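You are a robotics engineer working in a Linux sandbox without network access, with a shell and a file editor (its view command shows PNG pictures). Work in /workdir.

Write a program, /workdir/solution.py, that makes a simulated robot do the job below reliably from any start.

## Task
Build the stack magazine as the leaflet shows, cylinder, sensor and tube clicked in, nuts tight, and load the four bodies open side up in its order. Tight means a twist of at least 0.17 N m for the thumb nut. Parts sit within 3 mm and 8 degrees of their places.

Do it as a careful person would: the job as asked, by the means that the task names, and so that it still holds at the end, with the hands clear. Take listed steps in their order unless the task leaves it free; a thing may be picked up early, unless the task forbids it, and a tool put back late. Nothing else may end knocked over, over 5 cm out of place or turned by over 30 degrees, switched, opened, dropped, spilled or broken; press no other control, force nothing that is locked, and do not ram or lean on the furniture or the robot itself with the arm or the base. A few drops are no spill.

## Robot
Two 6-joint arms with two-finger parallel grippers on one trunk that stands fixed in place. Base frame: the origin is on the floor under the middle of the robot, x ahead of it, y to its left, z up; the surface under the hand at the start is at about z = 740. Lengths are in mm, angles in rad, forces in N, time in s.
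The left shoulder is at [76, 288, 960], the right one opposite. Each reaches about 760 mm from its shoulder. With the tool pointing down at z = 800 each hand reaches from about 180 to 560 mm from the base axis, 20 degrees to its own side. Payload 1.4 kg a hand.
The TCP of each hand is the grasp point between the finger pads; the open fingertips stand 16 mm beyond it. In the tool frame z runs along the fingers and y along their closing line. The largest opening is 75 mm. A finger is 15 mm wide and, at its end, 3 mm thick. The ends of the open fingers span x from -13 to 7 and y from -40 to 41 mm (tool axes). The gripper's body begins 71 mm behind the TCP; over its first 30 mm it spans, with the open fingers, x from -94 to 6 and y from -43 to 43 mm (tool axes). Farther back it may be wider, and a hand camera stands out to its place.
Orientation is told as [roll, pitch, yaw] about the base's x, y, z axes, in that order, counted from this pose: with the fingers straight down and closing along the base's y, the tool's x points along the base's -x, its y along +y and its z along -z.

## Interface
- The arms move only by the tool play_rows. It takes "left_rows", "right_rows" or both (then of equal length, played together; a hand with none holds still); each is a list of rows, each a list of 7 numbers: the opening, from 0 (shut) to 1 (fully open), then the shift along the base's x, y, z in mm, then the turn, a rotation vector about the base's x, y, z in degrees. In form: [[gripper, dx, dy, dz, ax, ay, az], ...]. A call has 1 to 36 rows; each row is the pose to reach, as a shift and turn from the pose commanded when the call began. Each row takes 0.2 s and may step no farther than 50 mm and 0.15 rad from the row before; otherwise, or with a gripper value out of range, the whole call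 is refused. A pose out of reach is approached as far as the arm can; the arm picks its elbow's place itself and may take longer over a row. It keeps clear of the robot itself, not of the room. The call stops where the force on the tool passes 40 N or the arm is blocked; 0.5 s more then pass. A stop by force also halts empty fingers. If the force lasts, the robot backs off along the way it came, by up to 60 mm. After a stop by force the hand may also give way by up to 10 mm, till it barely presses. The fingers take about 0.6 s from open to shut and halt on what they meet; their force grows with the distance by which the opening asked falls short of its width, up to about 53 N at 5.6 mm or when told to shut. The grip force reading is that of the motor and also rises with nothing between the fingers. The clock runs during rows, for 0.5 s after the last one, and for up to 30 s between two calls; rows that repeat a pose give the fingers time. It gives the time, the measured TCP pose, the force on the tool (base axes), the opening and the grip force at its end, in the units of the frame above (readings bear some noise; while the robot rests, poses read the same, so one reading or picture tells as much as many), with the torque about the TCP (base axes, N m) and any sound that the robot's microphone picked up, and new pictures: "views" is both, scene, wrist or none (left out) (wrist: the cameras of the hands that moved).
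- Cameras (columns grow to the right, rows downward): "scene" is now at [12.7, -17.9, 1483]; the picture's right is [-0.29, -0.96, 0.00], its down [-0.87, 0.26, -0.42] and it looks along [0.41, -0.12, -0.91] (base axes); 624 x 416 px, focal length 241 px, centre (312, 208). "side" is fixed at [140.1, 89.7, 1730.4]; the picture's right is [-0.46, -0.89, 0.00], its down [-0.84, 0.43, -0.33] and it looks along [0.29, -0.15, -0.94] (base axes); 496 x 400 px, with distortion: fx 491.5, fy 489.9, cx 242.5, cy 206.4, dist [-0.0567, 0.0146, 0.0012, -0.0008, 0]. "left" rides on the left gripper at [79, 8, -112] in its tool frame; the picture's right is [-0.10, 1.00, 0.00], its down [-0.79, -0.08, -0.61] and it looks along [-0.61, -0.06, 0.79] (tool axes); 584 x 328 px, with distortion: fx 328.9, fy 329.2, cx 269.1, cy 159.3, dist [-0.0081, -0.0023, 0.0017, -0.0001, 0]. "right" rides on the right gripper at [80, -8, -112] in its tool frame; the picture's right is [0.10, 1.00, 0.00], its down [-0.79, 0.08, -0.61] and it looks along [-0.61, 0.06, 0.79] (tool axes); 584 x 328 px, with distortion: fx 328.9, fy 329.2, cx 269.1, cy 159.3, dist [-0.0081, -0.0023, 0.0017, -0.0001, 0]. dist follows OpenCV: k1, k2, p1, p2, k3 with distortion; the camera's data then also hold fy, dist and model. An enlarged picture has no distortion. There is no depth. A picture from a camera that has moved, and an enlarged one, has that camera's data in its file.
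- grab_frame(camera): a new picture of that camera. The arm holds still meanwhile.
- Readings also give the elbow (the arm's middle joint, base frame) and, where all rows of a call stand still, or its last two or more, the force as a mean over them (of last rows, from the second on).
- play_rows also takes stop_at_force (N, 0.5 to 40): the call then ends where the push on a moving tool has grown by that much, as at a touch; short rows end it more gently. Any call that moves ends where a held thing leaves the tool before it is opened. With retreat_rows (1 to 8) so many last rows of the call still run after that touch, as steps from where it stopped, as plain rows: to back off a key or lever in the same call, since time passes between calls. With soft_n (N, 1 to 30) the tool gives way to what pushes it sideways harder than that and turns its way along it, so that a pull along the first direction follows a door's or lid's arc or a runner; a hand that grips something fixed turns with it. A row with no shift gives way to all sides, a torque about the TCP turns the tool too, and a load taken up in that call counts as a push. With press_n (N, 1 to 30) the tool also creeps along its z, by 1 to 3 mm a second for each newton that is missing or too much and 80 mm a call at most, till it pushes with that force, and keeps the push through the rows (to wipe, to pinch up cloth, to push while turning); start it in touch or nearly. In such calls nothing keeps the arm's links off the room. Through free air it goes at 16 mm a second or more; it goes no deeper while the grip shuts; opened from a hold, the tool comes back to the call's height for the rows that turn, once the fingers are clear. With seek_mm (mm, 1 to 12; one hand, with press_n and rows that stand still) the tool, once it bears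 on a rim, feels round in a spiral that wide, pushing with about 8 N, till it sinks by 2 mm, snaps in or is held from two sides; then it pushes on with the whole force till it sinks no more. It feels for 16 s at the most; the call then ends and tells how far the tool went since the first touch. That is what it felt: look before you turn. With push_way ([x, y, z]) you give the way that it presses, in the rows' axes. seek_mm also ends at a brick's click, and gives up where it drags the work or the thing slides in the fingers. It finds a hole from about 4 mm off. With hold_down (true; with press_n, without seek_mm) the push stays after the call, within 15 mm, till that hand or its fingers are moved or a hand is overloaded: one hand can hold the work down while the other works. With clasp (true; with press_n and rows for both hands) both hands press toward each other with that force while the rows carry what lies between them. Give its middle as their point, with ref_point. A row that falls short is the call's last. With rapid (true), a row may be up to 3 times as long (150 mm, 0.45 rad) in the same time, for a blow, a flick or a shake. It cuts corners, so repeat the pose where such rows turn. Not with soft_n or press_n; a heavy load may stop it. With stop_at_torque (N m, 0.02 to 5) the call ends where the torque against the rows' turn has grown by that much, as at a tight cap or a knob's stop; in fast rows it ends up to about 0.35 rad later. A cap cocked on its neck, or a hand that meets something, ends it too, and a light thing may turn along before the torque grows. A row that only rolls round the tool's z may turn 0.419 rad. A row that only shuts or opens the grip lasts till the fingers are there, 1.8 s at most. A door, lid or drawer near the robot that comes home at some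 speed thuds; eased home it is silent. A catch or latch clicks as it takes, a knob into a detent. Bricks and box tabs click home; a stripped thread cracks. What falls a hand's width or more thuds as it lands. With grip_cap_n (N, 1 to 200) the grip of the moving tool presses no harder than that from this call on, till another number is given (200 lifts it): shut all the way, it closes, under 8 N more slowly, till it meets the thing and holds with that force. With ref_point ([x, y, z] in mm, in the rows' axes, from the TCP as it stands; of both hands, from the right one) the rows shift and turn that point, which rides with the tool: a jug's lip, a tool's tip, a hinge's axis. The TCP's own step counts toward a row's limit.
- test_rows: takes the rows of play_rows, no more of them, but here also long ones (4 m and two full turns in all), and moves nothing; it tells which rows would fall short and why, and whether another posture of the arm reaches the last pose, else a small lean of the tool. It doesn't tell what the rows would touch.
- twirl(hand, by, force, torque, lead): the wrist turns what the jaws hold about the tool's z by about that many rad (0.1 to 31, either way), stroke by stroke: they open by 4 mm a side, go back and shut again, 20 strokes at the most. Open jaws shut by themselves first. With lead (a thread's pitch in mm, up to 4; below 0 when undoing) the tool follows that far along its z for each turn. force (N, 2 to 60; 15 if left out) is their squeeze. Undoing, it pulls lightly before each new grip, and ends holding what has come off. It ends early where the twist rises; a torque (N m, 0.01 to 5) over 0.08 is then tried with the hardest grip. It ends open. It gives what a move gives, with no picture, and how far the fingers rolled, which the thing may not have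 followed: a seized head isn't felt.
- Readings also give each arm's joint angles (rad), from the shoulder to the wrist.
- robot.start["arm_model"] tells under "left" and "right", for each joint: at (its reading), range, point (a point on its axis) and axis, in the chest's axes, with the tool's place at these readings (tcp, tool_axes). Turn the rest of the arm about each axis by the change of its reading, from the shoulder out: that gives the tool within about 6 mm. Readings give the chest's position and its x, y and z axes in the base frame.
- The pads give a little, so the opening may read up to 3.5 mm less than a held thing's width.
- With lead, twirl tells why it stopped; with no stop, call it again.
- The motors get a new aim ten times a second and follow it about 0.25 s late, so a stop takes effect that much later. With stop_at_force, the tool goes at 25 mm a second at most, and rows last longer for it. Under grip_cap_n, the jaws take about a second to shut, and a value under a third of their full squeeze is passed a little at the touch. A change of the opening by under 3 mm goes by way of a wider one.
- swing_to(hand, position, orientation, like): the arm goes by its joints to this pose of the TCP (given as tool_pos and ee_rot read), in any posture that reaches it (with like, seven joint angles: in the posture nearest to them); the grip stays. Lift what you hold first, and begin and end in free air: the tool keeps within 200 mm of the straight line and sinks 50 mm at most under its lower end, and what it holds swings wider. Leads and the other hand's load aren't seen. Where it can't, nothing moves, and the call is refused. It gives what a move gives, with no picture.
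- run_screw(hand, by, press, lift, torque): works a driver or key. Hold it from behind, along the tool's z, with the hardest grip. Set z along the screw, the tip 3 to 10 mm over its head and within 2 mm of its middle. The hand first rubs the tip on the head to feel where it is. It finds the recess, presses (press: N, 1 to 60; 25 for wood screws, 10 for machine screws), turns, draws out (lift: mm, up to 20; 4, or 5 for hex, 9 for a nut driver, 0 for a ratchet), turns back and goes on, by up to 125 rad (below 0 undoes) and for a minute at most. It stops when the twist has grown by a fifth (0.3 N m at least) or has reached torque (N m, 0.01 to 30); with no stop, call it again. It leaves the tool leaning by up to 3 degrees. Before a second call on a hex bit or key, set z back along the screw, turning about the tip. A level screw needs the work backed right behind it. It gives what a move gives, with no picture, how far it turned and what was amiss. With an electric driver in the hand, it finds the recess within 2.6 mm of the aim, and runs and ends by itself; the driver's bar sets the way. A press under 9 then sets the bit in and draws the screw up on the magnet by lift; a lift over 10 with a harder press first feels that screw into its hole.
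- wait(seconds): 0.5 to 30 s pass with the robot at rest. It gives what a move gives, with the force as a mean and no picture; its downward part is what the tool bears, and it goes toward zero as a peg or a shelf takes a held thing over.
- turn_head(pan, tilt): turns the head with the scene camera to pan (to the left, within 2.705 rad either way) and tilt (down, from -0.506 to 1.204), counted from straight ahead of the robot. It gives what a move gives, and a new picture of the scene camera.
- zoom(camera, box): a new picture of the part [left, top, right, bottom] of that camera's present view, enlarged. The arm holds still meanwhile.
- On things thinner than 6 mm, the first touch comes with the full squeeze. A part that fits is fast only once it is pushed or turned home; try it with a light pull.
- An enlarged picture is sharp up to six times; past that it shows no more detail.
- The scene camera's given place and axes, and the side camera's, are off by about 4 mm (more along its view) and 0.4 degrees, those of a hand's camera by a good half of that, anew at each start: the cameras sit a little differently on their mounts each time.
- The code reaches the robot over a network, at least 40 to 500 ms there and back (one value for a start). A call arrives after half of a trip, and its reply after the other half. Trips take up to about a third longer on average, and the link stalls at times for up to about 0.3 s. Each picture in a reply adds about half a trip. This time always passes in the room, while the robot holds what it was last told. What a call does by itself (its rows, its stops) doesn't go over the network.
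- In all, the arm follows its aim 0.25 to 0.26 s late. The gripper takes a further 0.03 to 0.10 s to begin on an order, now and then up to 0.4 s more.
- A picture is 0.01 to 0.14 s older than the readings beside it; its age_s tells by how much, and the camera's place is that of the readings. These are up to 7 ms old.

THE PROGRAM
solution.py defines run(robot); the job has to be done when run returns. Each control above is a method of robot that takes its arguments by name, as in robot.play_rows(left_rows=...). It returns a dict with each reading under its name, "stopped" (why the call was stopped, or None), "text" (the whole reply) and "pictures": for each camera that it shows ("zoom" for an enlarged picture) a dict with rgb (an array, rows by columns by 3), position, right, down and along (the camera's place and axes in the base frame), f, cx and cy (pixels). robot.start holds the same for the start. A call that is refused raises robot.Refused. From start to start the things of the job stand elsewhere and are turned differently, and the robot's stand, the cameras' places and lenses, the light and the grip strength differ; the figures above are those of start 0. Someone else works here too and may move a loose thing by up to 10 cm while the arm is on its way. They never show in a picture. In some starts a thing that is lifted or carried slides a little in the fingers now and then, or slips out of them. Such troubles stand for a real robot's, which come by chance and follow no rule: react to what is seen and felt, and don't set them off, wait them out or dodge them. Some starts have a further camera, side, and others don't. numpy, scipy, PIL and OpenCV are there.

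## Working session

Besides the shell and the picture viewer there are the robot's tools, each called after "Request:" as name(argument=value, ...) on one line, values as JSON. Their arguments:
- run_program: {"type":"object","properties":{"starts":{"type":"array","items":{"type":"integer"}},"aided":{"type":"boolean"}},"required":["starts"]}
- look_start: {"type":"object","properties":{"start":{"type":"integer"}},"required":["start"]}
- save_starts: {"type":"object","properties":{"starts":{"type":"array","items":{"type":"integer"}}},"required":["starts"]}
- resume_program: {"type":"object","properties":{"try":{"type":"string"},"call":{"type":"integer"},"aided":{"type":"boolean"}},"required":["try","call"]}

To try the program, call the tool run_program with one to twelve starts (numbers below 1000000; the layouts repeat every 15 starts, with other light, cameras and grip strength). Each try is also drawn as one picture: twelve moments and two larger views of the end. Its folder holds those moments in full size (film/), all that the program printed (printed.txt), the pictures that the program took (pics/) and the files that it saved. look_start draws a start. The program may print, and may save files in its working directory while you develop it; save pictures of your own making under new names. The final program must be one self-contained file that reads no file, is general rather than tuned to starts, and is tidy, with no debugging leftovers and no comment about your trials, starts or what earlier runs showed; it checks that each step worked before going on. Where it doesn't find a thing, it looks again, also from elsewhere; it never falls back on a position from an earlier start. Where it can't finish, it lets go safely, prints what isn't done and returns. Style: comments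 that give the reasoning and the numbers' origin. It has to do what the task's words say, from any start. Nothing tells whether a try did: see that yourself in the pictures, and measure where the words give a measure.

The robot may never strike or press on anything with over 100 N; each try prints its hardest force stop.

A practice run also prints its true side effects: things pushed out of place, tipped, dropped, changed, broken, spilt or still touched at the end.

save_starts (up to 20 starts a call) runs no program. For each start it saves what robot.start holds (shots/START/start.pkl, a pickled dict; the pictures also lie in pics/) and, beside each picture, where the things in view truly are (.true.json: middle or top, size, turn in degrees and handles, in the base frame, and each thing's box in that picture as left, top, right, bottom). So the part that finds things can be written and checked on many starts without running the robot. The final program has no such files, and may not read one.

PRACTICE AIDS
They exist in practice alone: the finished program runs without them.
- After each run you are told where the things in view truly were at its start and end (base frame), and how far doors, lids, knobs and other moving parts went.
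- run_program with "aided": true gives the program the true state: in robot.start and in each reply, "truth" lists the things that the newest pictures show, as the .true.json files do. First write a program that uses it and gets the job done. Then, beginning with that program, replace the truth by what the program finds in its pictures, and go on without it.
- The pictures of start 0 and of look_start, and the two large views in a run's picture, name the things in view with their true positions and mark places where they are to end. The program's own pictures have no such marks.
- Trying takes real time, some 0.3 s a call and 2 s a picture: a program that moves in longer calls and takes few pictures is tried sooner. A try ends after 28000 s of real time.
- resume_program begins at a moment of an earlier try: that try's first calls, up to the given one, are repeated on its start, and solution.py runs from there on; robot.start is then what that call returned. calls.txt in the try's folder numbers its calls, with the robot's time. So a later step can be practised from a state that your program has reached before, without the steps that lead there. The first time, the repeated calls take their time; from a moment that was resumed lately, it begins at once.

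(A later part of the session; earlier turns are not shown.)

```bash
cd /workdir; cat src/90_survey.py; cat dev/shim.py dev/trace.py tools/build.sh tools/resume.py
```

```text
# ---------------------------------------------------------------------------
# The survey: what lies where on the table, and what the leaflet asks for.
# ---------------------------------------------------------------------------

# How each material differs from the table round it, as mean and deviation: in the logarithm of
# its brightness, of red over green and of blue over green. Shadows hardly change the last two.
LOOKS = {
    "table": ((-0.08, 0.2), (0, 0.012), (0, 0.011)), "white": ((0, 0.25), (0, 0.012), (0.031, 0.011)),
    "metal": ((-0.25, 0.35), (-0.04, 0.025), (0.1, 0.03)), "black": ((-1.6, 0.4), (-0.04, 0.04), (0.14, 0.06)),
    "yellow": ((-0.8, 0.5), (0.17, 0.05), (-1.1, 0.35)), "brass": ((-0.65, 0.3), (0.09, 0.03), (-0.39, 0.08)),
    "blue": ((-0.65, 0.2), (-0.35, 0.13), (0.55, 0.13)), "red": ((-0.77, 0.3), (0.29, 0.07), (-0.18, 0.16)),
    "purple": ((-1.1, 0.5), (0.37, 0.15), (0.75, 0.25)), "teal": ((-1.1, 0.5), (-0.9, 0.35), (0.04, 0.04)),
    "clear": ((-0.45, 0.2), (-0.27, 0.08), (0.26, 0.09)),
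}
LEAST_MATCH, SURE_MATCH = 0.6, 0.78  # shares of a thing's picture that look as expected


class Scene:
    """A picture of the table, with the chance of each material at every second pixel."""

    def __init__(self, camera, view):
        self.camera, self.view, self.eye = camera, view, camera.eye(view)[0]
        self.grid = np.stack(np.meshgrid(*(np.arange(0.0, n, 2) for n in view.size)), -1)
        self.ground = self.on_level(self.grid, TABLE_Z)
        r, g, b = np.moveaxis(np.log(cv2.GaussianBlur(view.rgb, (0, 0), 1.0)[::2, ::2] + 8), -1, 0)
        looks = np.stack([(r + g + b) / 3, r - g, b - g], -1)
        # The table fills most of the middle. From there a smooth fit follows the light across it.
        u, v = np.moveaxis(self.grid / view.size - 0.5, -1, 0)
        terms = np.stack([u ** 0, u, v, u * u, u * v, v * v], -1)
        self.claimed = np.isfinite(cast(camera.own_items(), view.rays(self.grid).reshape(-1, 3))[0]).reshape(u.shape)
        x, y = np.moveaxis(self.ground[..., :2], -1, 0)
        middle = ~self.claimed & (x > (camera.cell.table_front or 350)) & (x < 640) & (np.abs(y) < 400)
        if middle.mean() < 0.02:
            raise Trouble("the picture shows too little of the table")
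        rest = looks - np.median(looks[middle], 0)
        for region in (middle, x < 800, x < 800):
            bare = region & ~self.claimed & (np.abs(rest) < (0.25, 0.018, 0.018)).all(-1)
            rest = looks - terms @ np.linalg.lstsq(terms[bare][::7], looks[bare][::7], rcond=None)[0]
        self.chances = np.zeros((len(MATERIALS), *u.shape), np.float32)
        for name, look in LOOKS.items():
            mean, deviation = np.transpose(look)
            square = (((rest - mean) / deviation) ** 2).sum(-1)
            self.chances[MATERIALS.index(name)] = (1 + square / 8) ** -6 / deviation.prod() ** 0.5
        self.chances /= self.chances.sum(0) + 0.2  # the rest is for what looks like none of them
        self.chances[LABEL] = self.chances[METAL]  # they have the same hue
        self.chances[HOLE] = np.clip(-0.5 - rest[..., 0], 0, 1)  # dark, of any hue
        # Pixels on an edge are mixed, so each counts half as the best of its neighbours.
        self.chances = (self.chances + ndimage.maximum_filter(self.chances, (1, 3, 3))) / 2

    def on_level(self, pixels, z):
        rays = self.view.rays(pixels) @ self.eye[:3, :3].T
        return self.eye[:3, 3] + rays * (z - self.eye[2, 3]) / np.minimum(rays[..., 2:], -0.01)

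    def pixels(self, points):
        return self.view.project(apply(inv(self.eye), points))

    def chance(self, points, materials):
        """The chance that these points show those materials; under even where they can't be seen."""
        pixels = self.pixels(points)
        x, y = np.moveaxis(np.rint(np.clip(pixels, 0, self.view.size - 2) / 2).astype(int), -1, 0)
        return np.where(self.view.inside(pixels) & ~self.claimed[y, x], self.chances[materials, y, x], 0.45)

    def claim(self, points, materials):
        """Notes that these materials, within the outline of the points, are accounted for."""
        hull = np.zeros(self.claimed.shape, np.uint8)
        cv2.fillConvexPoly(hull, np.int32(outline_of(self.pixels(points)) / 2), 1)
        self.claimed |= ndimage.binary_dilation(hull, iterations=2) & (self.chances[materials].sum(0) > 0.2)

    def claim_thing(self, thing):
        parts = self.camera.cell.parts_of(thing)
        self.claim(np.concatenate([apply(thing.place @ p, shape.corners) for shape, p in parts]), materials_of(parts))

    def blobs(self, materials, size, height, count):
        """The spots on the table that most look like a patch of these materials, size mm across."""
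        scale = self.view.f[0] / 2 / np.median(np.linalg.norm(self.ground - self.eye[:3, 3], axis=-1))
        cell, (x, y) = self.camera.cell, np.moveaxis(self.ground[..., :2], -1, 0)
        free = ~self.claimed & (x > cell.table_front) & (x < 900) & (y > -600) & (y < cell.wall)
        blob = cv2.GaussianBlur(self.chances[materials].sum(0) * free, (0, 0), size * scale / 4)
        blob *= cv2.blur(np.maximum(self.chances[TABLE], self.claimed), (int(2 * size * scale),) * 2)  # not on the robot
        peaks = (blob == ndimage.maximum_filter(blob, int(size * scale / 2) + 3)) & (blob > 0.05)
        best = self.grid[peaks][np.argsort(-blob[peaks])[:count]]
        return self.on_level(best, TABLE_Z + height / 2) - height / 2 * EZ

    def template(self, parts, place):
        """What should show on a thing at place and in a 5 mm rim round it: points in its frame,
        their materials, and weights that give small marks a say. parts are its shapes and poses."""
        corners = np.concatenate([apply(place @ p, shape.corners) for shape, p in parts])
        pixels = self.pixels(corners)
        rim = 5 * self.view.f[0] / norm(place[:3, 3] - self.eye[:3, 3])
        low, high = pixels.min(0) - rim, pixels.max(0) + rim
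        pitch = np.sqrt((high - low).prod() / 900)
        grid = np.stack(np.meshgrid(*(np.arange(a, b, pitch) for a, b in zip(low, high))), -1)
        rays = self.view.rays(grid).reshape(-1, 3)
        depth, _, materials = cast([(shape, inv(self.eye) @ place @ p) for shape, p in parts], rays)
        hit = np.isfinite(depth)
        points = self.on_level(grid, TABLE_Z).reshape(-1, 3)
        points[hit] = apply(self.eye, rays[hit] * depth[hit, None])
        keep = (ndimage.distance_transform_edt(~hit.reshape(grid.shape[:2])) <= max(rim / pitch, 1)).ravel()
        weights = np.bincount(materials[keep])[materials[keep]] ** -0.4
        return apply(inv(place), points[keep]), materials[keep], weights / weights.sum()

    def match(self, template, place, reach=0.0):
        """The best match of a template within reach of place: the share that fits, and the pose."""
        points, materials, weights = template
        steps = np.array(list(itertools.product(np.linspace(-1, 1, 7), repeat=2)))
        for span in (reach, reach / 3, reach / 9):
            shifts = np.insert(steps * span, 2, 0, 1)
            shares = self.chance(apply(place, points) + shifts[:, None], materials) @ weights
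            place = shifted(place, shifts[shares.argmax()])
        return shares.max(), place


def best_match(matches):
    return max(matches, key=lambda match: match[0], default=(0.0, None))


def find_table(scene):
    """The x of the table's front edge and the y of the wall at its left end."""
    xs, ys = np.arange(200, 950, 2), np.arange(-300, 620, 2)
    bare = scene.chance(np.stack(np.meshgrid(xs, ys, [TABLE_Z]), -1)[:, :, 0], TABLE) > 0.6
    return xs[np.argmax(bare[ys < 300].mean(0) > 0.3)], ys[bare[:, xs > 550].mean(1) > 0.1].max(initial=400)


def on_leaflet(right, up):
    """A point of the A3 leaflet, from the middle of its lower edge; it leans back by 30 degrees."""
    return right, up * np.cos(60 * DEG), up * np.sin(60 * DEG)


def in_step(step, left, down):
    """A point of a step's box, from its top right corner. The boxes are 80 by 87.3 mm, five in a row."""
    row, column = divmod(step - 1, 5)
    return on_leaflet(80 * column - 120 - left, 269 - 87.3 * row - down)


def read_leaflet(scene):
    """The leaflet's pose and the colours of the bodies in its steps 8 to 11; None if it can't be read."""
    marks = [(on_leaflet(right, up), "white") for right in range(-205, 206, 41) for up in (6, 291)]
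    marks += [(on_leaflet(right, up), "white") for right in (-205, 205) for up in range(30, 290, 30)]
    marks += [((right, -out, 0), "table") for right in range(-205, 206, 41) for out in (8, 20)]
    marks += [(on_leaflet(right, up), "table") for right in (-230, -217, 217, 230) for up in (20, 50, 80)]
    for step, (left, down) in itertools.product(range(1, 12), ((21, 3), (24, 3), (21, 6), (24, 6))):
        marks += [(in_step(step, left, down), "metal"), (in_step(step, left + 10, down), "white")]  # the pale blue inset
    marks += [(in_step(4, 10, 9), "yellow"), (in_step(6, 10, 9), "brass")] * 4
    points, materials = np.array([mark[0] for mark in marks]), np.array([MATERIALS.index(mark[1]) for mark in marks])
    template = points, materials, np.full(len(marks), 1 / len(marks))
    starts = itertools.product(range(560, 900, 30), range(-240, 241, 30), np.arange(-125, -54, 5) * DEG)
    starts = np.array([flat_pose(x, y, TABLE_Z, yaw) for x, y, yaw in starts])
    starts = starts[np.argsort(-scene.chance(apply(starts, points), materials).mean(1))[:25]]
    share, place = best_match(scene.match(template, start @ flat_pose(0, 0, 0, turn * DEG), 18)
                              for start in starts for turn in (-1.7, 0, 1.7))
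    share, place = best_match(scene.match(template, place @ flat_pose(0, 0, 0, turn * DEG), 6) for turn in np.arange(-4, 4.1, 0.5))
    # A body fills about half of these 18 mm squares.
    icons = [[in_step(step, left, down) for left in range(1, 20, 2) for down in range(0, 19, 2)] for step in (8, 9, 10, 11)]
    votes = np.array([scene.chance(apply(place, icons), MATERIALS.index(colour)).mean(1) for colour in BODY_COLOURS])
    if share < LEAST_MATCH or votes.max(0).min() < 0.2:
        return None
    return place, [BODY_COLOURS[k] for k in votes.argmax(0)]


def easel_shape():
    """The leaflet's stand, as steps that hem it in with 5 mm to spare."""
    s = Shape(500)
    for k in range(8):
        s.box((-215, 215), (19 * k - 5, 200), (0, 33.5 * (k + 1)), "white")
    return s


def materials_of(parts):
    return list({solid.material for shape, _ in parts for solid in shape.solids})


def search(scene, thing, rest):
    """The best match for a thing in that attitude anywhere in a scene: its share and its pose."""
    parts, kind = scene.camera.cell.parts_of(thing), thing.kind
    size = max(1.5 * kind.radius, kind.height)
    yaws = np.arange(0, 2 * np.pi / (len(kind.spins) if abs(rest[2, 2]) > 0.9 else 1) - 0.01, 20 * DEG)
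    places = [flat_pose(*spot, yaw) @ rest for spot in scene.blobs(materials_of(parts), size, kind.height, 5) for yaw in yaws]
    matches = sorted((scene.match(scene.template(parts, place), place, 0.3 * size) for place in places), key=lambda m: -m[0])
    places = [pose(place[:3, 3], rot(turn * DEG * EZ) @ place[:3, :3]) for _, place in matches[:3] for turn in range(-12, 13, 4)]
    return best_match(scene.match(scene.template(parts, place), place, 4) for place in places)


def locate(scene, thing, matches):
    """Measures a thing at the best of these matches, if its edges bear that out too."""
    fits = []
    for share, place in matches:
        if share > LEAST_MATCH:
            # The place is as unsure as the camera's own, but in this picture it is right to a few mm.
            thing.lay(place, 25, 15 * DEG)
            fit = scene.camera.fit(scene.view, thing, doubt=7)
            if fit.support > LEAST_SUPPORT:
                odds = 0 if place[2, 2] > 0.9 else 0.08 if thing.suspect else 0.25  # against its having tumbled
                fits.append((share + fit.support / 2 - odds, place, fit))
    thing.lost = True
    if fits:
        _, place, fit = best_match(fits)
        thing.lay(place, 25, 15 * DEG)
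        scene.camera.believe(fit)
        scene.claim_thing(thing)


def locate_lost(scene):
    """Seeks the lost things in a scene. Large ones come first, as they hold likenesses of small
    ones. Those that match less well when upright come last, and may have tumbled."""
    cell = scene.camera.cell
    scene.claim(apply(cell.fixtures[0][1], cell.fixtures[0][0].corners), np.arange(1, len(MATERIALS)))
    unsure = []
    for thing in sorted((t for t in cell.things if not t.host), key=lambda t: (t.lost, -t.kind.radius)):
        if not thing.lost:
            scene.claim_thing(thing)
            continue
        match = search(scene, thing, pose())
        locate(scene, thing, [match] if match[0] > SURE_MATCH or thing is cell.base else [])
        unsure += [(match[0], thing)] * thing.lost
    for _, thing in sorted(unsure, key=lambda pair: -pair[0]):
        locate(scene, thing, [search(scene, thing, rest) for rest in thing.kind.rests])


def learn_room(scene):
    """Notes the table's bounds and the leaflet, and from that the parts to look for."""
    cell, leaflet = scene.camera.cell, read_leaflet(scene)
    if not leaflet:
        raise Trouble("the leaflet can't be read")
    cell.table_front, cell.wall = find_table(scene)
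    wall = Shape(1000)
    wall.box((0, 1100), (cell.wall - 5, 800), (0, 900), "white")
    cell.fixtures = [(easel_shape(), leaflet[0]), (wall, pose(TABLE_Z * EZ))]
    cell.seats = seats_for(leaflet[1])
    cell.things = [Thing(cell.belief, name) for name in ("base", *(seat.name for seat in cell.seats))]
    cell.base = cell.things[0]


def survey(cell, pan):
    """Finds all loose things anew. What the head doesn't see, the hands look for from close by."""
    for arm in cell.arms:
        arm.park()
    scene = Scene(cell.head, cell.head.mosaic(pan))
    if not cell.seats:
        learn_room(scene)
    for thing in cell.things:
        thing.lost = not thing.host
    locate_lost(scene)
    calibrate(cell)
    for thing in cell.loose():
        if thing.suspect or tilt_of(thing.place) > 0.5:
            inspect(cell, thing)
    for y, x in itertools.product((300, 100, -130, -360), (cell.table_front + 90, 560)):
        if any(thing.lost for thing in cell.things):
            arm = cell.arms[y < 0]
            arm.travel(arm.vantage(np.array([x, y, TABLE_Z]), 0, 170), look=True)
            locate_lost(Scene(arm, arm.view))


def inspect(cell, thing):
    """Tells from close by how a thing lies; from the head, some attitudes look much alike."""
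    arm = look_at(cell, thing)
    scene = Scene(arm, arm.view)
    for other in cell.things:
        if other is not thing and not (other.lost or other.host):
            scene.claim_thing(other)
    locate(scene, thing, [search(scene, thing, rest) for rest in thing.kind.rests])
    thing.suspect = thing.lost


def calibrate(cell):
    """Shows the base to each hand from three sides, which tells most of the arm's errors."""
    for arm in cell.arms:
        if not arm.calibrated and not cell.base.lost:
            for roll, height in ((0, 150), (1.2, 130), (-1.2, 130)):
                arm.travel(arm.vantage(cell.base.place[:3, 3], roll, height), look=True)
                if arm.mount is arm.given_mount:
                    arm.find_fingers()
                sight(arm, cell.base)
            arm.calibrated = True


def find_window(cell, sensor):
    """Tells the sensor's front from its back, by a hand's picture of one of its broad sides."""
    middle = apply(sensor.place, (0, 0, 21))
    eyes = np.concatenate([middle + radius * spokes(EZ, 16) + 170 * EZ for radius in (130, 200, 270)])
    arm = look_from(cell, eyes[np.abs(unit(eyes - middle) @ sensor.place[:3, 1]) > 0.4], middle)
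    sight(arm, sensor)
    side = np.sign(apply(inv(sensor.place), arm.eye(arm.view)[0][:3, 3])[1])
    points = apply(sensor.place, [(x, 8 * side, z) for x in (-3, 0, 3) for z in (20, 23, 26)])
    red, yellow = Scene(arm, arm.view).chance(points, [[MATERIALS.index("red")], [MATERIALS.index("yellow")]]).mean(1)
    if abs(red - yellow) < 0.3:
        raise Trouble("the sensor's window can't be made out")
    if (red > yellow) == (side > 0):
        sensor.rest = sensor.rest @ flat_pose(0, 0, 0, np.pi)


# ======================= development shim (not part of the final program) =======================
import pickle, time, traceback, io, base64, zlib
np.set_printoptions(suppress=True, precision=2, linewidth=200)
NAMES={'magazine base':'base','pusher block':'pusher','tube bridge':'bridge','feed cylinder':'cylinder','light sensor':'sensor','thumb nut':'nut','stack tube':'tube','wide-bore cylinder body':'body'}
RESUME=None; STOP_AFTER=None; LOG=[]; CELL=[]
def say(*a): LOG.append(f'[{CELL[0].robot.n} {CELL[0].robot.t:.0f}s] '+' '.join(map(str,a)))
def _pack(r):
    r=dict(r); r['pictures']={k:{**p,'rgb':cv2.imencode('.jpg',np.ascontiguousarray(p['rgb']),[cv2.IMWRITE_JPEG_QUALITY,97,cv2.IMWRITE_JPEG_SAMPLING_FACTOR,cv2.IMWRITE_JPEG_SAMPLING_FACTOR_444])[1]} for k,p in r.get('pictures',{}).items()}; return r
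class Shim:
    def __init__(s,robot):
        s.r=robot; s.start=robot.start; s.Refused=robot.Refused; s.log=[]; s.truth=robot.start.get('truth'); s.t=0; s.n=RESUME[0] if RESUME else 0; s.marks={}
    def __getattr__(s,name):
        def f(**k):
            try: r=getattr(s.r,name)(**k)
            except s.Refused as e: say("!!!!! REFUSED",e,"<"," ".join(f.name for f in traceback.extract_stack()[-7:-1])); raise
            s.n+=1
            s.log.append((name,k,_pack(r))); s.t=r.get('t',s.t)
            if r.get('truth'): s.truth=r['truth']
            for key in r:
                if 'out of reach' in key: say('   ~',key[:5],r[key][:150])
            if r.get('heard') or (r.get('stopped') and 'stop_at_torque' not in k): say('   ~',r.get('heard') or '',r.get('stopped') or '')
            return r
        return f
    def save(s):
        pickle.dump((s.start,s.log,s.marks),open("log.pkl","wb")); open('trace.txt','w').write('\n'.join(LOG)+'\n')
def true_of(cell,thing,place=None):
    place=thing.place if place is None else place
    c=[t for t in cell.robot.truth or [] if NAMES.get(t['name'])==thing.name.split()[-1]]
    return min(c,key=lambda t:norm(np.subtract(t['centre'],place[:3,3]))) if c else None
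def fmt(p): return f'{p[:3,3].round(1)} yaw {yaw_of(p)/DEG:.1f} tilt {tilt_of(p)/DEG:.1f}'
def tfmt(t): return f"TRUE {t['centre'][:2]} z{t['foot_top_z']} yaw {t['yaw']} tilt {t['tilt']}" if t else ''
def stepf(p): s=pose_step(p); return f'{s[:3].round(1)} {(s[3:]/DEG).round(1)}'
class _P(pickle.Pickler):
    def persistent_id(s,o):
        if isinstance(o,Shim): return ('robot',)
        if isinstance(o,View): return ('view',)
        if isinstance(o,dict) and 'pictures' in o: return ('reply',)
        if isinstance(o,type) and globals().get(o.__name__) is o: return ('cls',o.__name__)
        if isinstance(o,(Kind,Shape)):
            for n,k in KINDS.items():
                if o is k: return ('kind',n)
                if o is k.shape: return ('shape',n)
def _loads(b,robot):
    class U(pickle.Unpickler):
        def persistent_load(s,p):
            return {'robot':lambda:robot,'view':lambda:None,'reply':lambda:None,'cls':lambda:globals()[p[1]],'kind':lambda:KINDS[p[1]],'shape':lambda:KINDS[p[1]].shape}[p[0]]()
    return U(io.BytesIO(b)).load()
def checkpoint(cell,tag,obj=None):
    f=io.BytesIO(); _P(f).dump((cell,obj)); cell.robot.marks[cell.robot.n]=(tag,f.getvalue())
def restore(robot):
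    n,b=RESUME; cell,obj=_loads(zlib.decompress(base64.b64decode(b)),robot)
    for a in cell.arms: a.take(robot.start)
    for c in cell.arms+[cell.head]: c.frame()
    return cell,obj
class Enough(BaseException): pass
def _wrap(name,before=None,after=None,owner=None):
    old=getattr(owner,name) if owner else globals()[name]
    def new(*a,**k):
        s=before and before(*a,**k)
        r=old(*a,**k)
        if after: after(r,s,*a,**k)
        return r
    setattr(owner,name,new) if owner else globals().__setitem__(name,new)
def _d(m): return f"{m.thing.name}:{m.arm.name[0]} lean {tilt_of(m.thing.place@m.hold@pose(axes=DOWN))/DEG:.0f}/{tilt_of(m.goal@m.hold@pose(axes=DOWN))/DEG:.0f} w{m.width} cost {m.cost:.1f} from {m.thing.place[:2,3].round()} to {m.goal[:2,3].round()} {yaw_of(m.goal)/DEG:.0f}"
def _now(arm,seat): return stepf(pose(axes=seat[:3,:3])@inv(arm.cell.base.place@seat)@arm.tool@arm.grip@pose(axes=seat[:3,:3].T))
def _fit(f,s,cam,views,thing,*a,**k):
    if thing.host and thing.name.endswith('body'): say(f'    stack {thing.name} sup {f.support:.2f} z {(inv(thing.host.place)@cam.eye(views)[0]@f.place)[2,3]:.1f}') if f.support>0.45 else 0
    elif f.support<0.6 or cam.name!='scene' and norm(pose_step(inv(f.guess)@f.place)[:3])>4: say(f'    fit {cam.name} {thing.name} sup {f.support:.2f} innov {stepf(inv(f.guess)@f.place)}')
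_wrap('fit',after=_fit,owner=Camera)
_wrap('find_fingers',after=lambda r,s,arm:say('fingers',r,stepf(inv(arm.given_mount)@arm.mount)),owner=Arm)
_wrap('look_at_held',after=lambda f,s,arm,v,d=1:(f.support<0.6 or d==1) and say(f'    held {arm.held.name} d{d} sup {f.support:.2f} {stepf(arm.mount@f.place@inv(arm.taken))} w {arm.width}'),owner=Arm)
_wrap('height_over',after=lambda h,s,arm,place:say('    at',_now(arm,place),'F',arm.reply[arm.name+'_wrist_force']))
_wrap('line_up',lambda arm,*a:arm.cell.robot.n,lambda r,n,arm,base,seat,*a:say('    lined in',arm.cell.robot.n-n,_now(arm,seat)))
_wrap('turn_nut',after=lambda t,s,arm,nut,turns,**o:(arm.reply['stopped'] or not o) and say(f'    nut h {nut.seat[2,3]:.2f} rows {len(turns)} twist {t} {(arm.reply["stopped"] or "")[:30]}'))
_wrap('search',after=lambda r,s,scene,thing,rest:r[0]>0.55 and say(f'  search {scene.camera.name} {thing.name} {r[0]:.2f}',fmt(r[1])))
_wrap('learn_room',after=lambda r,s,scene:say('room',CELL[0].table_front,CELL[0].wall,fmt(CELL[0].fixtures[0][1]),[x.name[0] for x in CELL[0].seats[7:]]))
_wrap('plan_step',lambda cell,seat:checkpoint(cell,'plan '+seat.name),lambda r,s,cell,seat:say('=====' if r[1] else '-- stop',_d(r[0])))
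_wrap('plan_drag',lambda cell:checkpoint(cell,'plan drag'),lambda r,s,cell:say('-- drag',r and _d(r),'base',fmt(cell.base.place),tfmt(true_of(cell,cell.base))))
_wrap('plan_aside',after=lambda r,s,*a:say('-- aside',_d(r)))
_wrap('take',lambda arm,*a:arm.cell.robot.n,lambda r,n,arm,thing,*a:say('  took',thing.name,'in',arm.cell.robot.n-n,'w',arm.width,'gf',arm.reply[arm.name+'_gripper_force']))
_wrap('seated',after=lambda r,s,arm,thing,*a:thing.name!='nut' and say('  seated',stepf(inv(thing.seat)@r[0]),f'{r[1]:.2f}',tfmt(true_of(arm.cell,thing))))
_wrap('find_window',lambda c,t:t.place,lambda r,p,c,t:say('  window',stepf(inv(p)@t.place)))
_wrap('let_go',lambda arm:checkpoint(arm.cell,'let go') if arm.name=='left' else 0)
_wrap('confirm_body',lambda cell,seat:checkpoint(cell,'confirm body'))
_wrap('tighten',lambda arm,nut:checkpoint(arm.cell,'tighten'))
_wrap('inspect',after=lambda r,s,cell,t:say('  inspect',t.name,'LOST'*t.lost,fmt(t.place),tfmt(true_of(cell,t))))
_wrap('set_aside',lambda arm:say('  set aside',arm.held.name))
_wrap('reach_nut',after=lambda r,s,cell,nut,h:say('  nut arm',r.name,[len(arc_round(a,nut)) for a in cell.arms]))
_trouble=Trouble.__init__
def _tr(self,msg):
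    _trouble(self,msg); say('!!!!! TROUBLE',msg,'<',' '.join(f.name for f in traceback.extract_stack()[-6:-1]))
Trouble.__init__=_tr
_Cell=Cell.__init__
def _ci(self,robot):
    _Cell(self,robot); CELL[:]=[self]
    if RESUME:
        old,_=restore(robot); self.__dict__.update(old.__dict__)
        for c in self.arms+[self.head]: c.cell=self
        Arm.find_fingers=lambda arm:True
Cell.__init__=_ci
_survey=survey
def survey(cell,*a,**k):
    if RESUME and not hasattr(survey,'once'): survey.once=1; return
    _survey(cell,*a,**k)
    for t in cell.things:
        q=true_of(cell,t)
        if not t.host and (t.lost or q and (norm(np.subtract(q['centre'][:2],t.corners.mean(0)[:2]))>22 or abs(q['tilt']-tilt_of(t.place)/DEG)>10)): say('  SURVEY?',t.name,'LOST'*t.lost,fmt(t.place),tfmt(q))
    if STOP_AFTER=='survey':
        find_window(cell,cell.loose('sensor')[0])
        for t in cell.things: say('  =',t.name,'LOST'*t.lost,fmt(t.place),tfmt(true_of(cell,t)))
        raise Enough
_run=run
def run(robot):
    robot=Shim(robot)
    try: _run(robot)
    except Enough: pass
    except Exception: print(traceback.format_exc()[-900:]); LOG.append(traceback.format_exc())
    robot.save(); print('calls',robot.n,'t',robot.t)
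#!/bin/sh
# build.sh [extra files] -> solution.py
cd /workdir; cat src/[0-9]*.py "$@" > solution.py; python3 -m py_compile solution.py
import sys,glob,pickle,zlib,base64
d='/workdir/runs/'+sys.argv[1]; m=pickle.load(open(d+'/log.pkl','rb'))[2]
if len(sys.argv)<3: print({k:v[0] for k,v in m.items()}); sys.exit()
c=int(sys.argv[2]); open('/workdir/dev/state.py','w').write(f'RESUME=({c},{base64.b64encode(zlib.compress(m[c][1]))!r})\n'); print(d,'call',c,m[c][0])
```

```bash
cd /workdir; cat src/20_shapes.py src/40_vision.py
```

```text
# ---------------------------------------------------------------------------
# Shapes: convex solids with bores, their edges, and what a ray meets.
# ---------------------------------------------------------------------------

# Each material's colour as a share of the table's brightness, read off pictures. Bare metal
# mirrors its surroundings, so its edges are sought with either sign of contrast.
COLOURS = {
    "table": (1.0, 1.0, 1.0), "metal": (0.85, 0.92, 1.05), "black": (0.15, 0.15, 0.18),
    "finger": (0.27, 0.27, 0.27), "label": (1.2, 1.2, 1.25), "hole": (0.3, 0.3, 0.3),
    "white": (1.0, 1.0, 1.1), "yellow": (1.05, 0.85, 0.15), "brass": (0.8, 0.68, 0.35),
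    "blue": (0.1, 0.35, 0.9), "red": (0.6, 0.12, 0.12),
    "purple": (0.4, 0.18, 0.6), "teal": (0.1, 0.5, 0.5), "clear": (0.5, 0.65, 0.8),
}
MATERIALS = list(COLOURS)
PALETTE = np.array(list(COLOURS.values()))
TABLE, METAL, BLACK, FINGER, LABEL, HOLE = range(6)


class Solid:
    """The space inside some planes and, if a radius is given, inside a round wall."""

    def __init__(self, normals, offsets, material, corners, centre=None, axis=None, radius=None):
        self.normals, self.offsets = np.array(normals, float), np.array(offsets, float)
        self.material, self.corners = MATERIALS.index(material), corners
        self.centre, self.axis, self.radius = centre, axis, radius
        self.bores = []

    def span(self, eye, rays):
        """Where rays enter and leave the solid, and the surface normals there."""
        slope = rays @ self.normals.T
        slope[np.abs(slope) < 1e-9] = 1e-9
        t = (self.offsets - self.normals @ eye) / slope
        enter, leave = np.where(slope < 0, t, -1e9), np.where(slope > 0, t, 1e9)
        n_in, n_out = self.normals[enter.argmax(1)], self.normals[leave.argmin(1)]
        enter, leave = enter.max(1), leave.min(1)
        if self.radius:
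            o = eye - self.centre
            o = o - self.axis * (o @ self.axis)
            d = rays - np.outer(rays @ self.axis, self.axis)
            a, b = (d * d).sum(1) + 1e-12, d @ o
            square = b * b - a * (o @ o - self.radius ** 2)
            root = np.sqrt(np.maximum(square, 0))
            t0, t1 = (-b - root) / a, np.where(square > 0, (-b + root) / a, -1e9)
            n_in = np.where((t0 > enter)[:, None], (o + d * t0[:, None]) / self.radius, n_in)
            n_out = np.where((t1 < leave)[:, None], (o + d * t1[:, None]) / self.radius, n_out)
            enter, leave = np.maximum(enter, t0), np.minimum(leave, t1)
        return enter, leave, n_in, n_out

    def hit(self, eye, rays):
        enter, leave, normal, _ = self.span(eye, rays)
        material = np.full(len(rays), self.material)
        for bore in self.bores:
            b0, b1, _, wall = bore.span(eye, rays)
            inside = (b0 <= enter + 1e-6) & (enter < b1)
            enter = np.where(inside, b1, enter)
            normal = np.where(inside[:, None], -wall, normal)
            material[inside] = bore.material
        return np.where((enter < leave) & (enter > 0), enter, np.inf), normal, material


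def spokes(axis, count):
    """Unit vectors, evenly spread round one of the three axes."""
    angle = np.arange(count)[:, None] * 2 * np.pi / count
    first = np.roll(axis, 1)
    return np.cos(angle) * first + np.sin(angle) * np.cross(axis, first)


def round_solid(start, axis, length, radius, material):
    start = np.array(start, float)
    rim = start + radius * spokes(axis, 16)
    return Solid([-axis, axis], [-axis @ start, axis @ start + length], material,
                 np.r_[rim, rim + length * axis], start, axis, radius)


class Shape:
    """A rigid thing: solids that hide what lies behind them, and the edges that they show."""

    def __init__(self, spacing, clear=False):
        self.spacing = spacing  # mm between two probes along an edge
        self.clear = clear  # only its outline shows well, and what is behind it shows through faintly
        self.solids, self.barrels = [], []
        self.points, self.tangents = np.zeros((0, 3)), np.zeros((0, 3))

    def corners(self):
        return np.concatenate([solid.corners for solid in self.solids])

    def middle(self):
        return (self.corners.min(0) + self.corners.max(0)) / 2

    def extent(self):
        return np.linalg.norm(self.corners - self.middle, axis=1).max() + 1

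    def count(self, length):
        return max(1, int(round(length / self.spacing)))

    def line(self, a, b):
        a, b = np.array(a, float), np.array(b, float)
        n = self.count(norm(b - a))
        self.points = np.r_[self.points, a + np.outer((np.arange(n) + 0.5) / n, b - a)]
        self.tangents = np.r_[self.tangents, np.tile(unit(b - a), (n, 1))]

    def circle(self, centre, axis, radius):
        out = spokes(axis, max(12, self.count(2 * np.pi * radius)))
        self.points = np.r_[self.points, centre + radius * out]
        self.tangents = np.r_[self.tangents, np.cross(axis, out)]

    def loft(self, lower, upper, material):
        """The convex solid between two outlines with matching corners."""
        middle = (lower.mean(0) + upper.mean(0)) / 2
        faces = [lower[:3], upper[:3], *zip(lower, upper, np.roll(lower, -1, 0))]
        normals = [unit(np.cross(b - a, c - a)) for a, b, c in faces]
        normals = [n * np.sign(n @ (face[0] - middle)) for n, face in zip(normals, faces)]
        offsets = [n @ face[0] for n, face in zip(normals, faces)]
        self.solids.append(Solid(normals, offsets, material, np.r_[lower, upper]))
        for k in range(len(lower)):
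            self.line(lower[k - 1], lower[k])
            self.line(upper[k - 1], upper[k])
            self.line(lower[k], upper[k])

    def prism(self, outline, low, high, material, axis=2):
        """A convex outline, in the two other axes, drawn out along one axis."""
        outline = np.array(outline, float)
        self.loft(np.insert(outline, axis, low, 1), np.insert(outline, axis, high, 1), material)

    def box(self, x, y, z, material):
        self.prism([(x[0], y[0]), (x[1], y[0]), (x[1], y[1]), (x[0], y[1])], *z, material)

    def rod(self, start, length, radius, material, axis=EZ):
        solid = round_solid(start, axis, length, radius, material)
        self.solids.append(solid)
        self.barrels.append((solid.centre, axis, length, radius, self.count(length)))
        self.circle(solid.centre, axis, radius)
        self.circle(solid.centre + length * axis, axis, radius)

    def bore(self, start, length, radius, material):
        """An upright hole in the solid that was added last."""
        hole = round_solid(np.subtract(start, 0.01 * EZ), EZ, length + 0.02, radius, material)
        self.solids[-1].bores.append(hole)
        self.circle(np.array(start, float), EZ, radius)
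        self.circle(start + length * EZ, EZ, radius)

    def edges(self, eye):
        """Points and tangents of all edges, with the outlines of round walls as seen from eye."""
        points, tangents = [self.points], [self.tangents]
        for start, axis, length, radius, n in self.barrels:
            out = eye - start - axis * ((eye - start) @ axis)
            cos = min(radius / max(norm(out), 1e-6), 1.0)
            for side in (-1, 1):
                rim = unit(out) * cos + side * np.sqrt(1 - cos ** 2) * np.cross(axis, unit(out))
                points.append(start + radius * rim + np.outer((np.arange(n) + 0.5) / n, length * axis))
                tangents.append(np.tile(axis, (n, 1)))
        return np.concatenate(points), np.concatenate(tangents)


def cast(items, rays):
    """What rays from the camera meet first; items are (shape, pose in the camera's frame)."""
    depth, normal = np.full(len(rays), np.inf), np.zeros((len(rays), 3))
    material = np.full(len(rays), TABLE)
    for shape, place in items:
        eye, local = inv(place)[:3, 3], rays @ place[:3, :3]
        near = np.flatnonzero(np.linalg.norm(np.cross(local, shape.middle - eye), axis=1) < shape.extent)
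        for solid in shape.solids if len(near) else ():
            t, n, m = solid.hit(eye, local[near])
            nearer = t < depth[near]
            depth[near[nearer]], material[near[nearer]] = t[nearer], m[nearer]
            normal[near[nearer]] = n[nearer] @ place[:3, :3].T
    return depth, normal, material


# ---------------------------------------------------------------------------
# Vision: fit a shape's edges to a picture.
# ---------------------------------------------------------------------------

class View:
    """A picture with its lens, and the camera's place as the robot reads it."""

    def __init__(self, picture):
        self.rgb = np.asarray(picture["rgb"], np.float32)
        self.size = np.array(self.rgb.shape[1::-1])
        self.f = np.array([picture["f"], picture.get("fy", picture["f"])], float)
        self.centre = np.array([picture["cx"], picture["cy"]]) - 0.5  # pixel 0 spans 0 to 1
        self.dist = np.array(picture.get("dist", np.zeros(5)), float)
        axes = np.c_[picture["right"], picture["down"], picture["along"]]
        self.pose = pose(picture["position"], Rotation.from_matrix(axes).as_matrix())

    def project(self, points):
        """Pixels of points that are given in the camera's frame."""
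        xy = points[..., :2] / np.maximum(points[..., 2:], 1.0)
        if self.dist.any():
            k1, k2, p1, p2, _ = self.dist
            x, y = xy[..., 0], xy[..., 1]
            r2 = np.minimum(x * x + y * y, 2.0)  # the polynomial folds back far outside the picture
            gain = 1 + r2 * (k1 + k2 * r2)
            xy = np.stack([x * gain + 2 * p1 * x * y + p2 * (r2 + 2 * x * x),
                           y * gain + 2 * p2 * x * y + p1 * (r2 + 2 * y * y)], -1)
        return xy * self.f + self.centre

    def rays(self, pixels):
        """The directions in which pixels look, but for the slight distortion."""
        return unit(np.insert((pixels - self.centre) / self.f, 2, 1.0, -1))

    def inside(self, pixels, margin=0.0):
        return ((pixels >= margin) & (pixels <= self.size - 1 - margin)).all(-1)

    def sample(self, pixels):
        pixels = pixels.astype(np.float32)
        return cv2.remap(self.rgb, pixels[..., 0], pixels[..., 1], cv2.INTER_LINEAR,
                         borderMode=cv2.BORDER_REPLICATE)


class Probes:
    """The edge points of a shape that a view should show, and what lies to either side of each."""

    def __init__(self, view, shape, place, others=(), reach=0.0):
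        self.view = view
        local, tangents = shape.edges(inv(place)[:3, 3])
        points = apply(place, local)
        pixels = view.project(points)
        index = np.flatnonzero(view.inside(pixels, 3) & (points[:, 2] > 30))
        points, pixels, tangents = points[index], pixels[index], tangents[index] @ place[:3, :3].T
        along = view.project(points + 0.1 * tangents) - pixels
        scale = view.f[0] / points[:, 2]  # pixels to the mm
        stretch = np.linalg.norm(along, axis=1) / (0.1 * scale)
        normals = unit(along)[:, ::-1] * [1, -1]
        # Rays 1.2 pixels (0.25 mm at least) to either side tell which materials meet at the edge.
        aside = np.c_[normals, np.zeros(len(index))] * np.maximum(0.25, 1.2 / scale)[:, None]
        rays = unit(np.concatenate([points, points - aside, points + aside]))
        depth, faces, stuff = (a.reshape(3, len(index), *a.shape[1:])
                               for a in cast(others if shape.clear else [(shape, place), *others], rays))
        distance = np.linalg.norm(points, axis=1)
        keep = (depth[0] > distance - 0.3) & (stretch > 0.3)
        keep &= (depth[1:] > distance - 4 - 3 / scale).all(0)
        same = stuff[1] == stuff[2]
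        crease = same & ((faces[1] * faces[2]).sum(1) < 0.8) & ~np.isin(stuff[1], (TABLE, BLACK, FINGER))
        contrast = PALETTE[stuff[2]] - PALETTE[stuff[1]]
        strength = np.linalg.norm(contrast, axis=1)
        signed = strength > np.where((stuff[1:] == METAL).any(0), 0.7, 0.25)
        dim = np.isin(stuff[1:], (BLACK, FINGER)).all(0)
        # Creases are rounded and metal has highlights, so outlines of known contrast count most.
        # Where a wall meets a floor, its shadow smears the edge.
        weight = np.where(signed, 1.0, np.where(same, 0.25, 0.35))
        corner = ~same & (depth[1:] < distance + 1.5 + 3 / scale).all(0)
        weight *= np.where(corner & ((faces[1] * faces[2]).sum(1) < 0.8), 0.4, 1.0)
        if shape.clear:
            covered = shape.solids[0].hit(inv(place)[:3, 3], rays @ place[:3, :3])[0].reshape(3, -1) < np.inf
            keep &= (covered[1] != covered[2]) & same
            signed, weight = np.ones_like(keep), np.ones(len(keep))
            contrast = np.outer(np.where(covered[2], 1, -1), (-1, 0, 1))
        else:
            keep &= (~same | crease) & ~dim
        if others:
            # The outline of a thing in front (a finger, mostly) would be taken for the edge.
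            wide = np.c_[normals, np.zeros(len(index))] * np.maximum(0.8, min(reach, 6) / scale)[:, None]
            front = cast(others, unit(np.concatenate([points - wide, points + wide])))[0]
            keep &= front.reshape(2, -1).min(0) > distance - 8
        self.local = local[index[keep]]
        self.pixels, self.normals, self.scale = pixels[keep], normals[keep], scale[keep]
        # A clear wall makes light ground darker and dark ground lighter, but both a little bluer.
        self.signed, self.contrast = signed[keep], unit(contrast[keep]) * (4 if shape.clear else 1)
        self.weight = (weight * np.minimum(1.0, stretch))[keep]

    def __len__(self):
        return len(self.local)

    def extend(self, more, offset):
        """Takes in the probes of another shape, which has the pose offset in this one's frame."""
        more.local = apply(offset, more.local)
        for name in ("local", "pixels", "normals", "scale", "signed", "contrast", "weight"):
            setattr(self, name, np.concatenate([getattr(self, name), getattr(more, name)]))

    def respond(self, reach, blur=1.0):
        """The edge's strength (grey levels a pixel) at each whole offset along the normals."""
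        pad = int(3 * blur + 1)
        offsets = np.arange(-reach - pad, reach + pad + 1.0)
        pixels = self.pixels[:, None] + offsets[:, None] * self.normals[:, None]
        along = (self.normals[:, ::-1] * [1, -1])[:, None]
        profile = sum(self.view.sample(pixels + k * along) for k in (-1.2, 0, 1.2)) / 3
        slope = ndimage.gaussian_filter1d(profile, blur, axis=1, order=1)[:, pad:-pad]
        size = np.linalg.norm(slope, axis=2)
        expected = np.einsum("nkc,nc->nk", slope, self.contrast)
        return np.where(self.signed[:, None], np.clip(expected, 0, size), size)

    def scan(self, reach):
        """Finds each probe's candidate edges, to a fraction of a pixel."""
        s = self.respond(reach)
        left, mid, right = s[:, :-2], s[:, 1:-1], s[:, 2:]
        peak = (mid > left) & (mid >= right) & (mid > 2.5)  # about three times the grain
        fraction = 0.5 * (left - right) / np.minimum(left - 2 * mid + right, -1e-6)
        self.offsets = np.arange(1.0 - reach, reach) + np.where(peak, fraction, 0)
        self.peaks = np.where(peak, mid, 0)

    def misses(self, pixels, width):
        """How far the best edge lies from these pixels along the normals, and its strength."""
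        gaps = self.offsets - ((pixels - self.pixels) * self.normals).sum(1)[:, None]
        best = (self.peaks ** 0.7 * np.exp(-0.5 * (gaps / np.reshape(width, (-1, 1))) ** 2)).argmax(1)
        rows = np.arange(len(best))
        return gaps[rows, best], self.peaks[rows, best]

    def slopes(self, place):
        """How each probe moves along its normal with a small step of the shape in its own frame."""
        points = apply(place, self.local)
        n = self.normals * self.view.f
        push = np.c_[n, -(n * points[:, :2]).sum(1) / points[:, 2]] / points[:, 2:]
        push = push @ place[:3, :3]
        return np.c_[push, np.cross(self.local, push)]


def best_shift(view, probes, reach):
    """The shift in the picture, up to reach pixels, that lays the probes on the most edges."""
    stride = max(1.5, reach / 22)
    smooth = cv2.GaussianBlur(view.rgb, (0, 0), 0.8 * stride)
    slope = np.stack([cv2.Sobel(smooth, -1, 1, 0), cv2.Sobel(smooth, -1, 0, 1)], -1) * stride / 8
    steps = np.arange(-round(reach / stride), round(reach / stride) + 1) * stride
    shifts = np.stack(np.meshgrid(steps, steps), -1).reshape(-1, 2)
    score = np.zeros(len(shifts))
    chosen = np.arange(0, len(probes), max(1, len(probes) // 250))
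    for k in chosen:
        at = np.rint(probes.pixels[k] + shifts).astype(int)
        seen = view.inside(at)
        across = slope[at[seen, 1], at[seen, 0]] @ probes.normals[k]
        s = across @ probes.contrast[k] if probes.signed[k] else np.linalg.norm(across, axis=1)
        score[seen] += probes.weight[k] * np.tanh(s / 20)  # a strong edge counts no more than a fair one
    return shifts[score.argmax()], score.max() / probes.weight[chosen].sum()


class Fit:
    """A shape's pose in the camera's frame, fitted to a view.

    guess and cov are the prior: a pose, and the covariance of a small step in the shape's frame.
    joined lists shapes that are fast to it and their poses in its frame; others(place) lists what
    else is in sight. support is the share of the edges that was found.
    """

    def __init__(self, view, shape, guess, cov, others=lambda place: [], joined=()):
        self.view, self.shape, self.guess, self.others, self.joined = view, shape, guess, others, joined
        self.prior = np.linalg.inv(cov)
        self.place, self.information, self.support = guess, np.zeros((6, 6)), 0.0

    def probes(self, place, reach=0.0):
        items = [(shape, place @ offset) for shape, offset in self.joined]
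        probes = Probes(self.view, self.shape, place, items + self.others(place), reach)
        for k, (_, offset) in enumerate(self.joined):
            rest = [(self.shape, place), *items[:k], *items[k + 1:], *self.others(place)]
            probes.extend(Probes(self.view, *items[k], rest, reach), offset)
        return probes

    def solve(self, slopes, gaps, weights):
        offset = pose_step(inv(self.guess) @ self.place)
        self.information = slopes.T @ (slopes * weights[:, None])
        step = np.linalg.solve(self.information + self.prior,
                               slopes.T @ (gaps * weights) - self.prior @ offset)
        self.place = self.place @ step_pose(step)

    def search(self, reach, turns=((0, 0, 0),)):
        """Moves the shape as far as reach pixels across the view, and by one of these turns, to its best match."""
        starts = [self.guess @ pose(axes=rot(turn)) for turn in turns]
        found = [(*best_shift(self.view, probes, reach), probes, start)
                 for probes, start in zip(map(self.probes, starts), starts) if len(probes) >= 8]
        if found:
            shift, _, probes, self.place = max(found, key=lambda match: match[1])
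            for _ in range(2):
                moved = self.view.project(apply(self.place, probes.local)) - probes.pixels
                self.solve(probes.slopes(self.place), ((shift - moved) * probes.normals).sum(1),
                           np.full(len(probes), 4.0 / len(probes)))
        return self

    def refine(self, widths):
        """Draws the shape onto the edges that lie within each of these widths (mm) in turn."""
        for width in widths:
            probes = self.probes(self.place, 4)
            if len(probes) < 8:
                self.support = 0.0
                break
            probes.scan(int(min(40, 2.5 * width * np.median(probes.scale) + 3)))
            band = np.maximum(width * probes.scale, 0.8)
            # An edge is good to about 0.3 pixels, the model to 0.15 mm; six neighbours share their errors.
            variance = 6 * (0.3 ** 2 + (max(0.15, 0.3 * width) * probes.scale) ** 2)
            for _ in range(3):
                gaps, strength = probes.misses(self.view.project(apply(self.place, probes.local)), band)
                trust = strength / (strength + 6) / (1 + (gaps / (0.7 * band)) ** 2) ** 2
                self.solve(probes.slopes(self.place), gaps, probes.weight * trust / variance)
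            found = (strength > 0) & (np.abs(gaps) < np.maximum(0.6 * probes.scale, 1.0))
            self.support = float(np.average(found, weights=probes.weight ** 2))
        return self

    @property
    def cov(self):
        return np.linalg.inv(self.information + self.prior)
```

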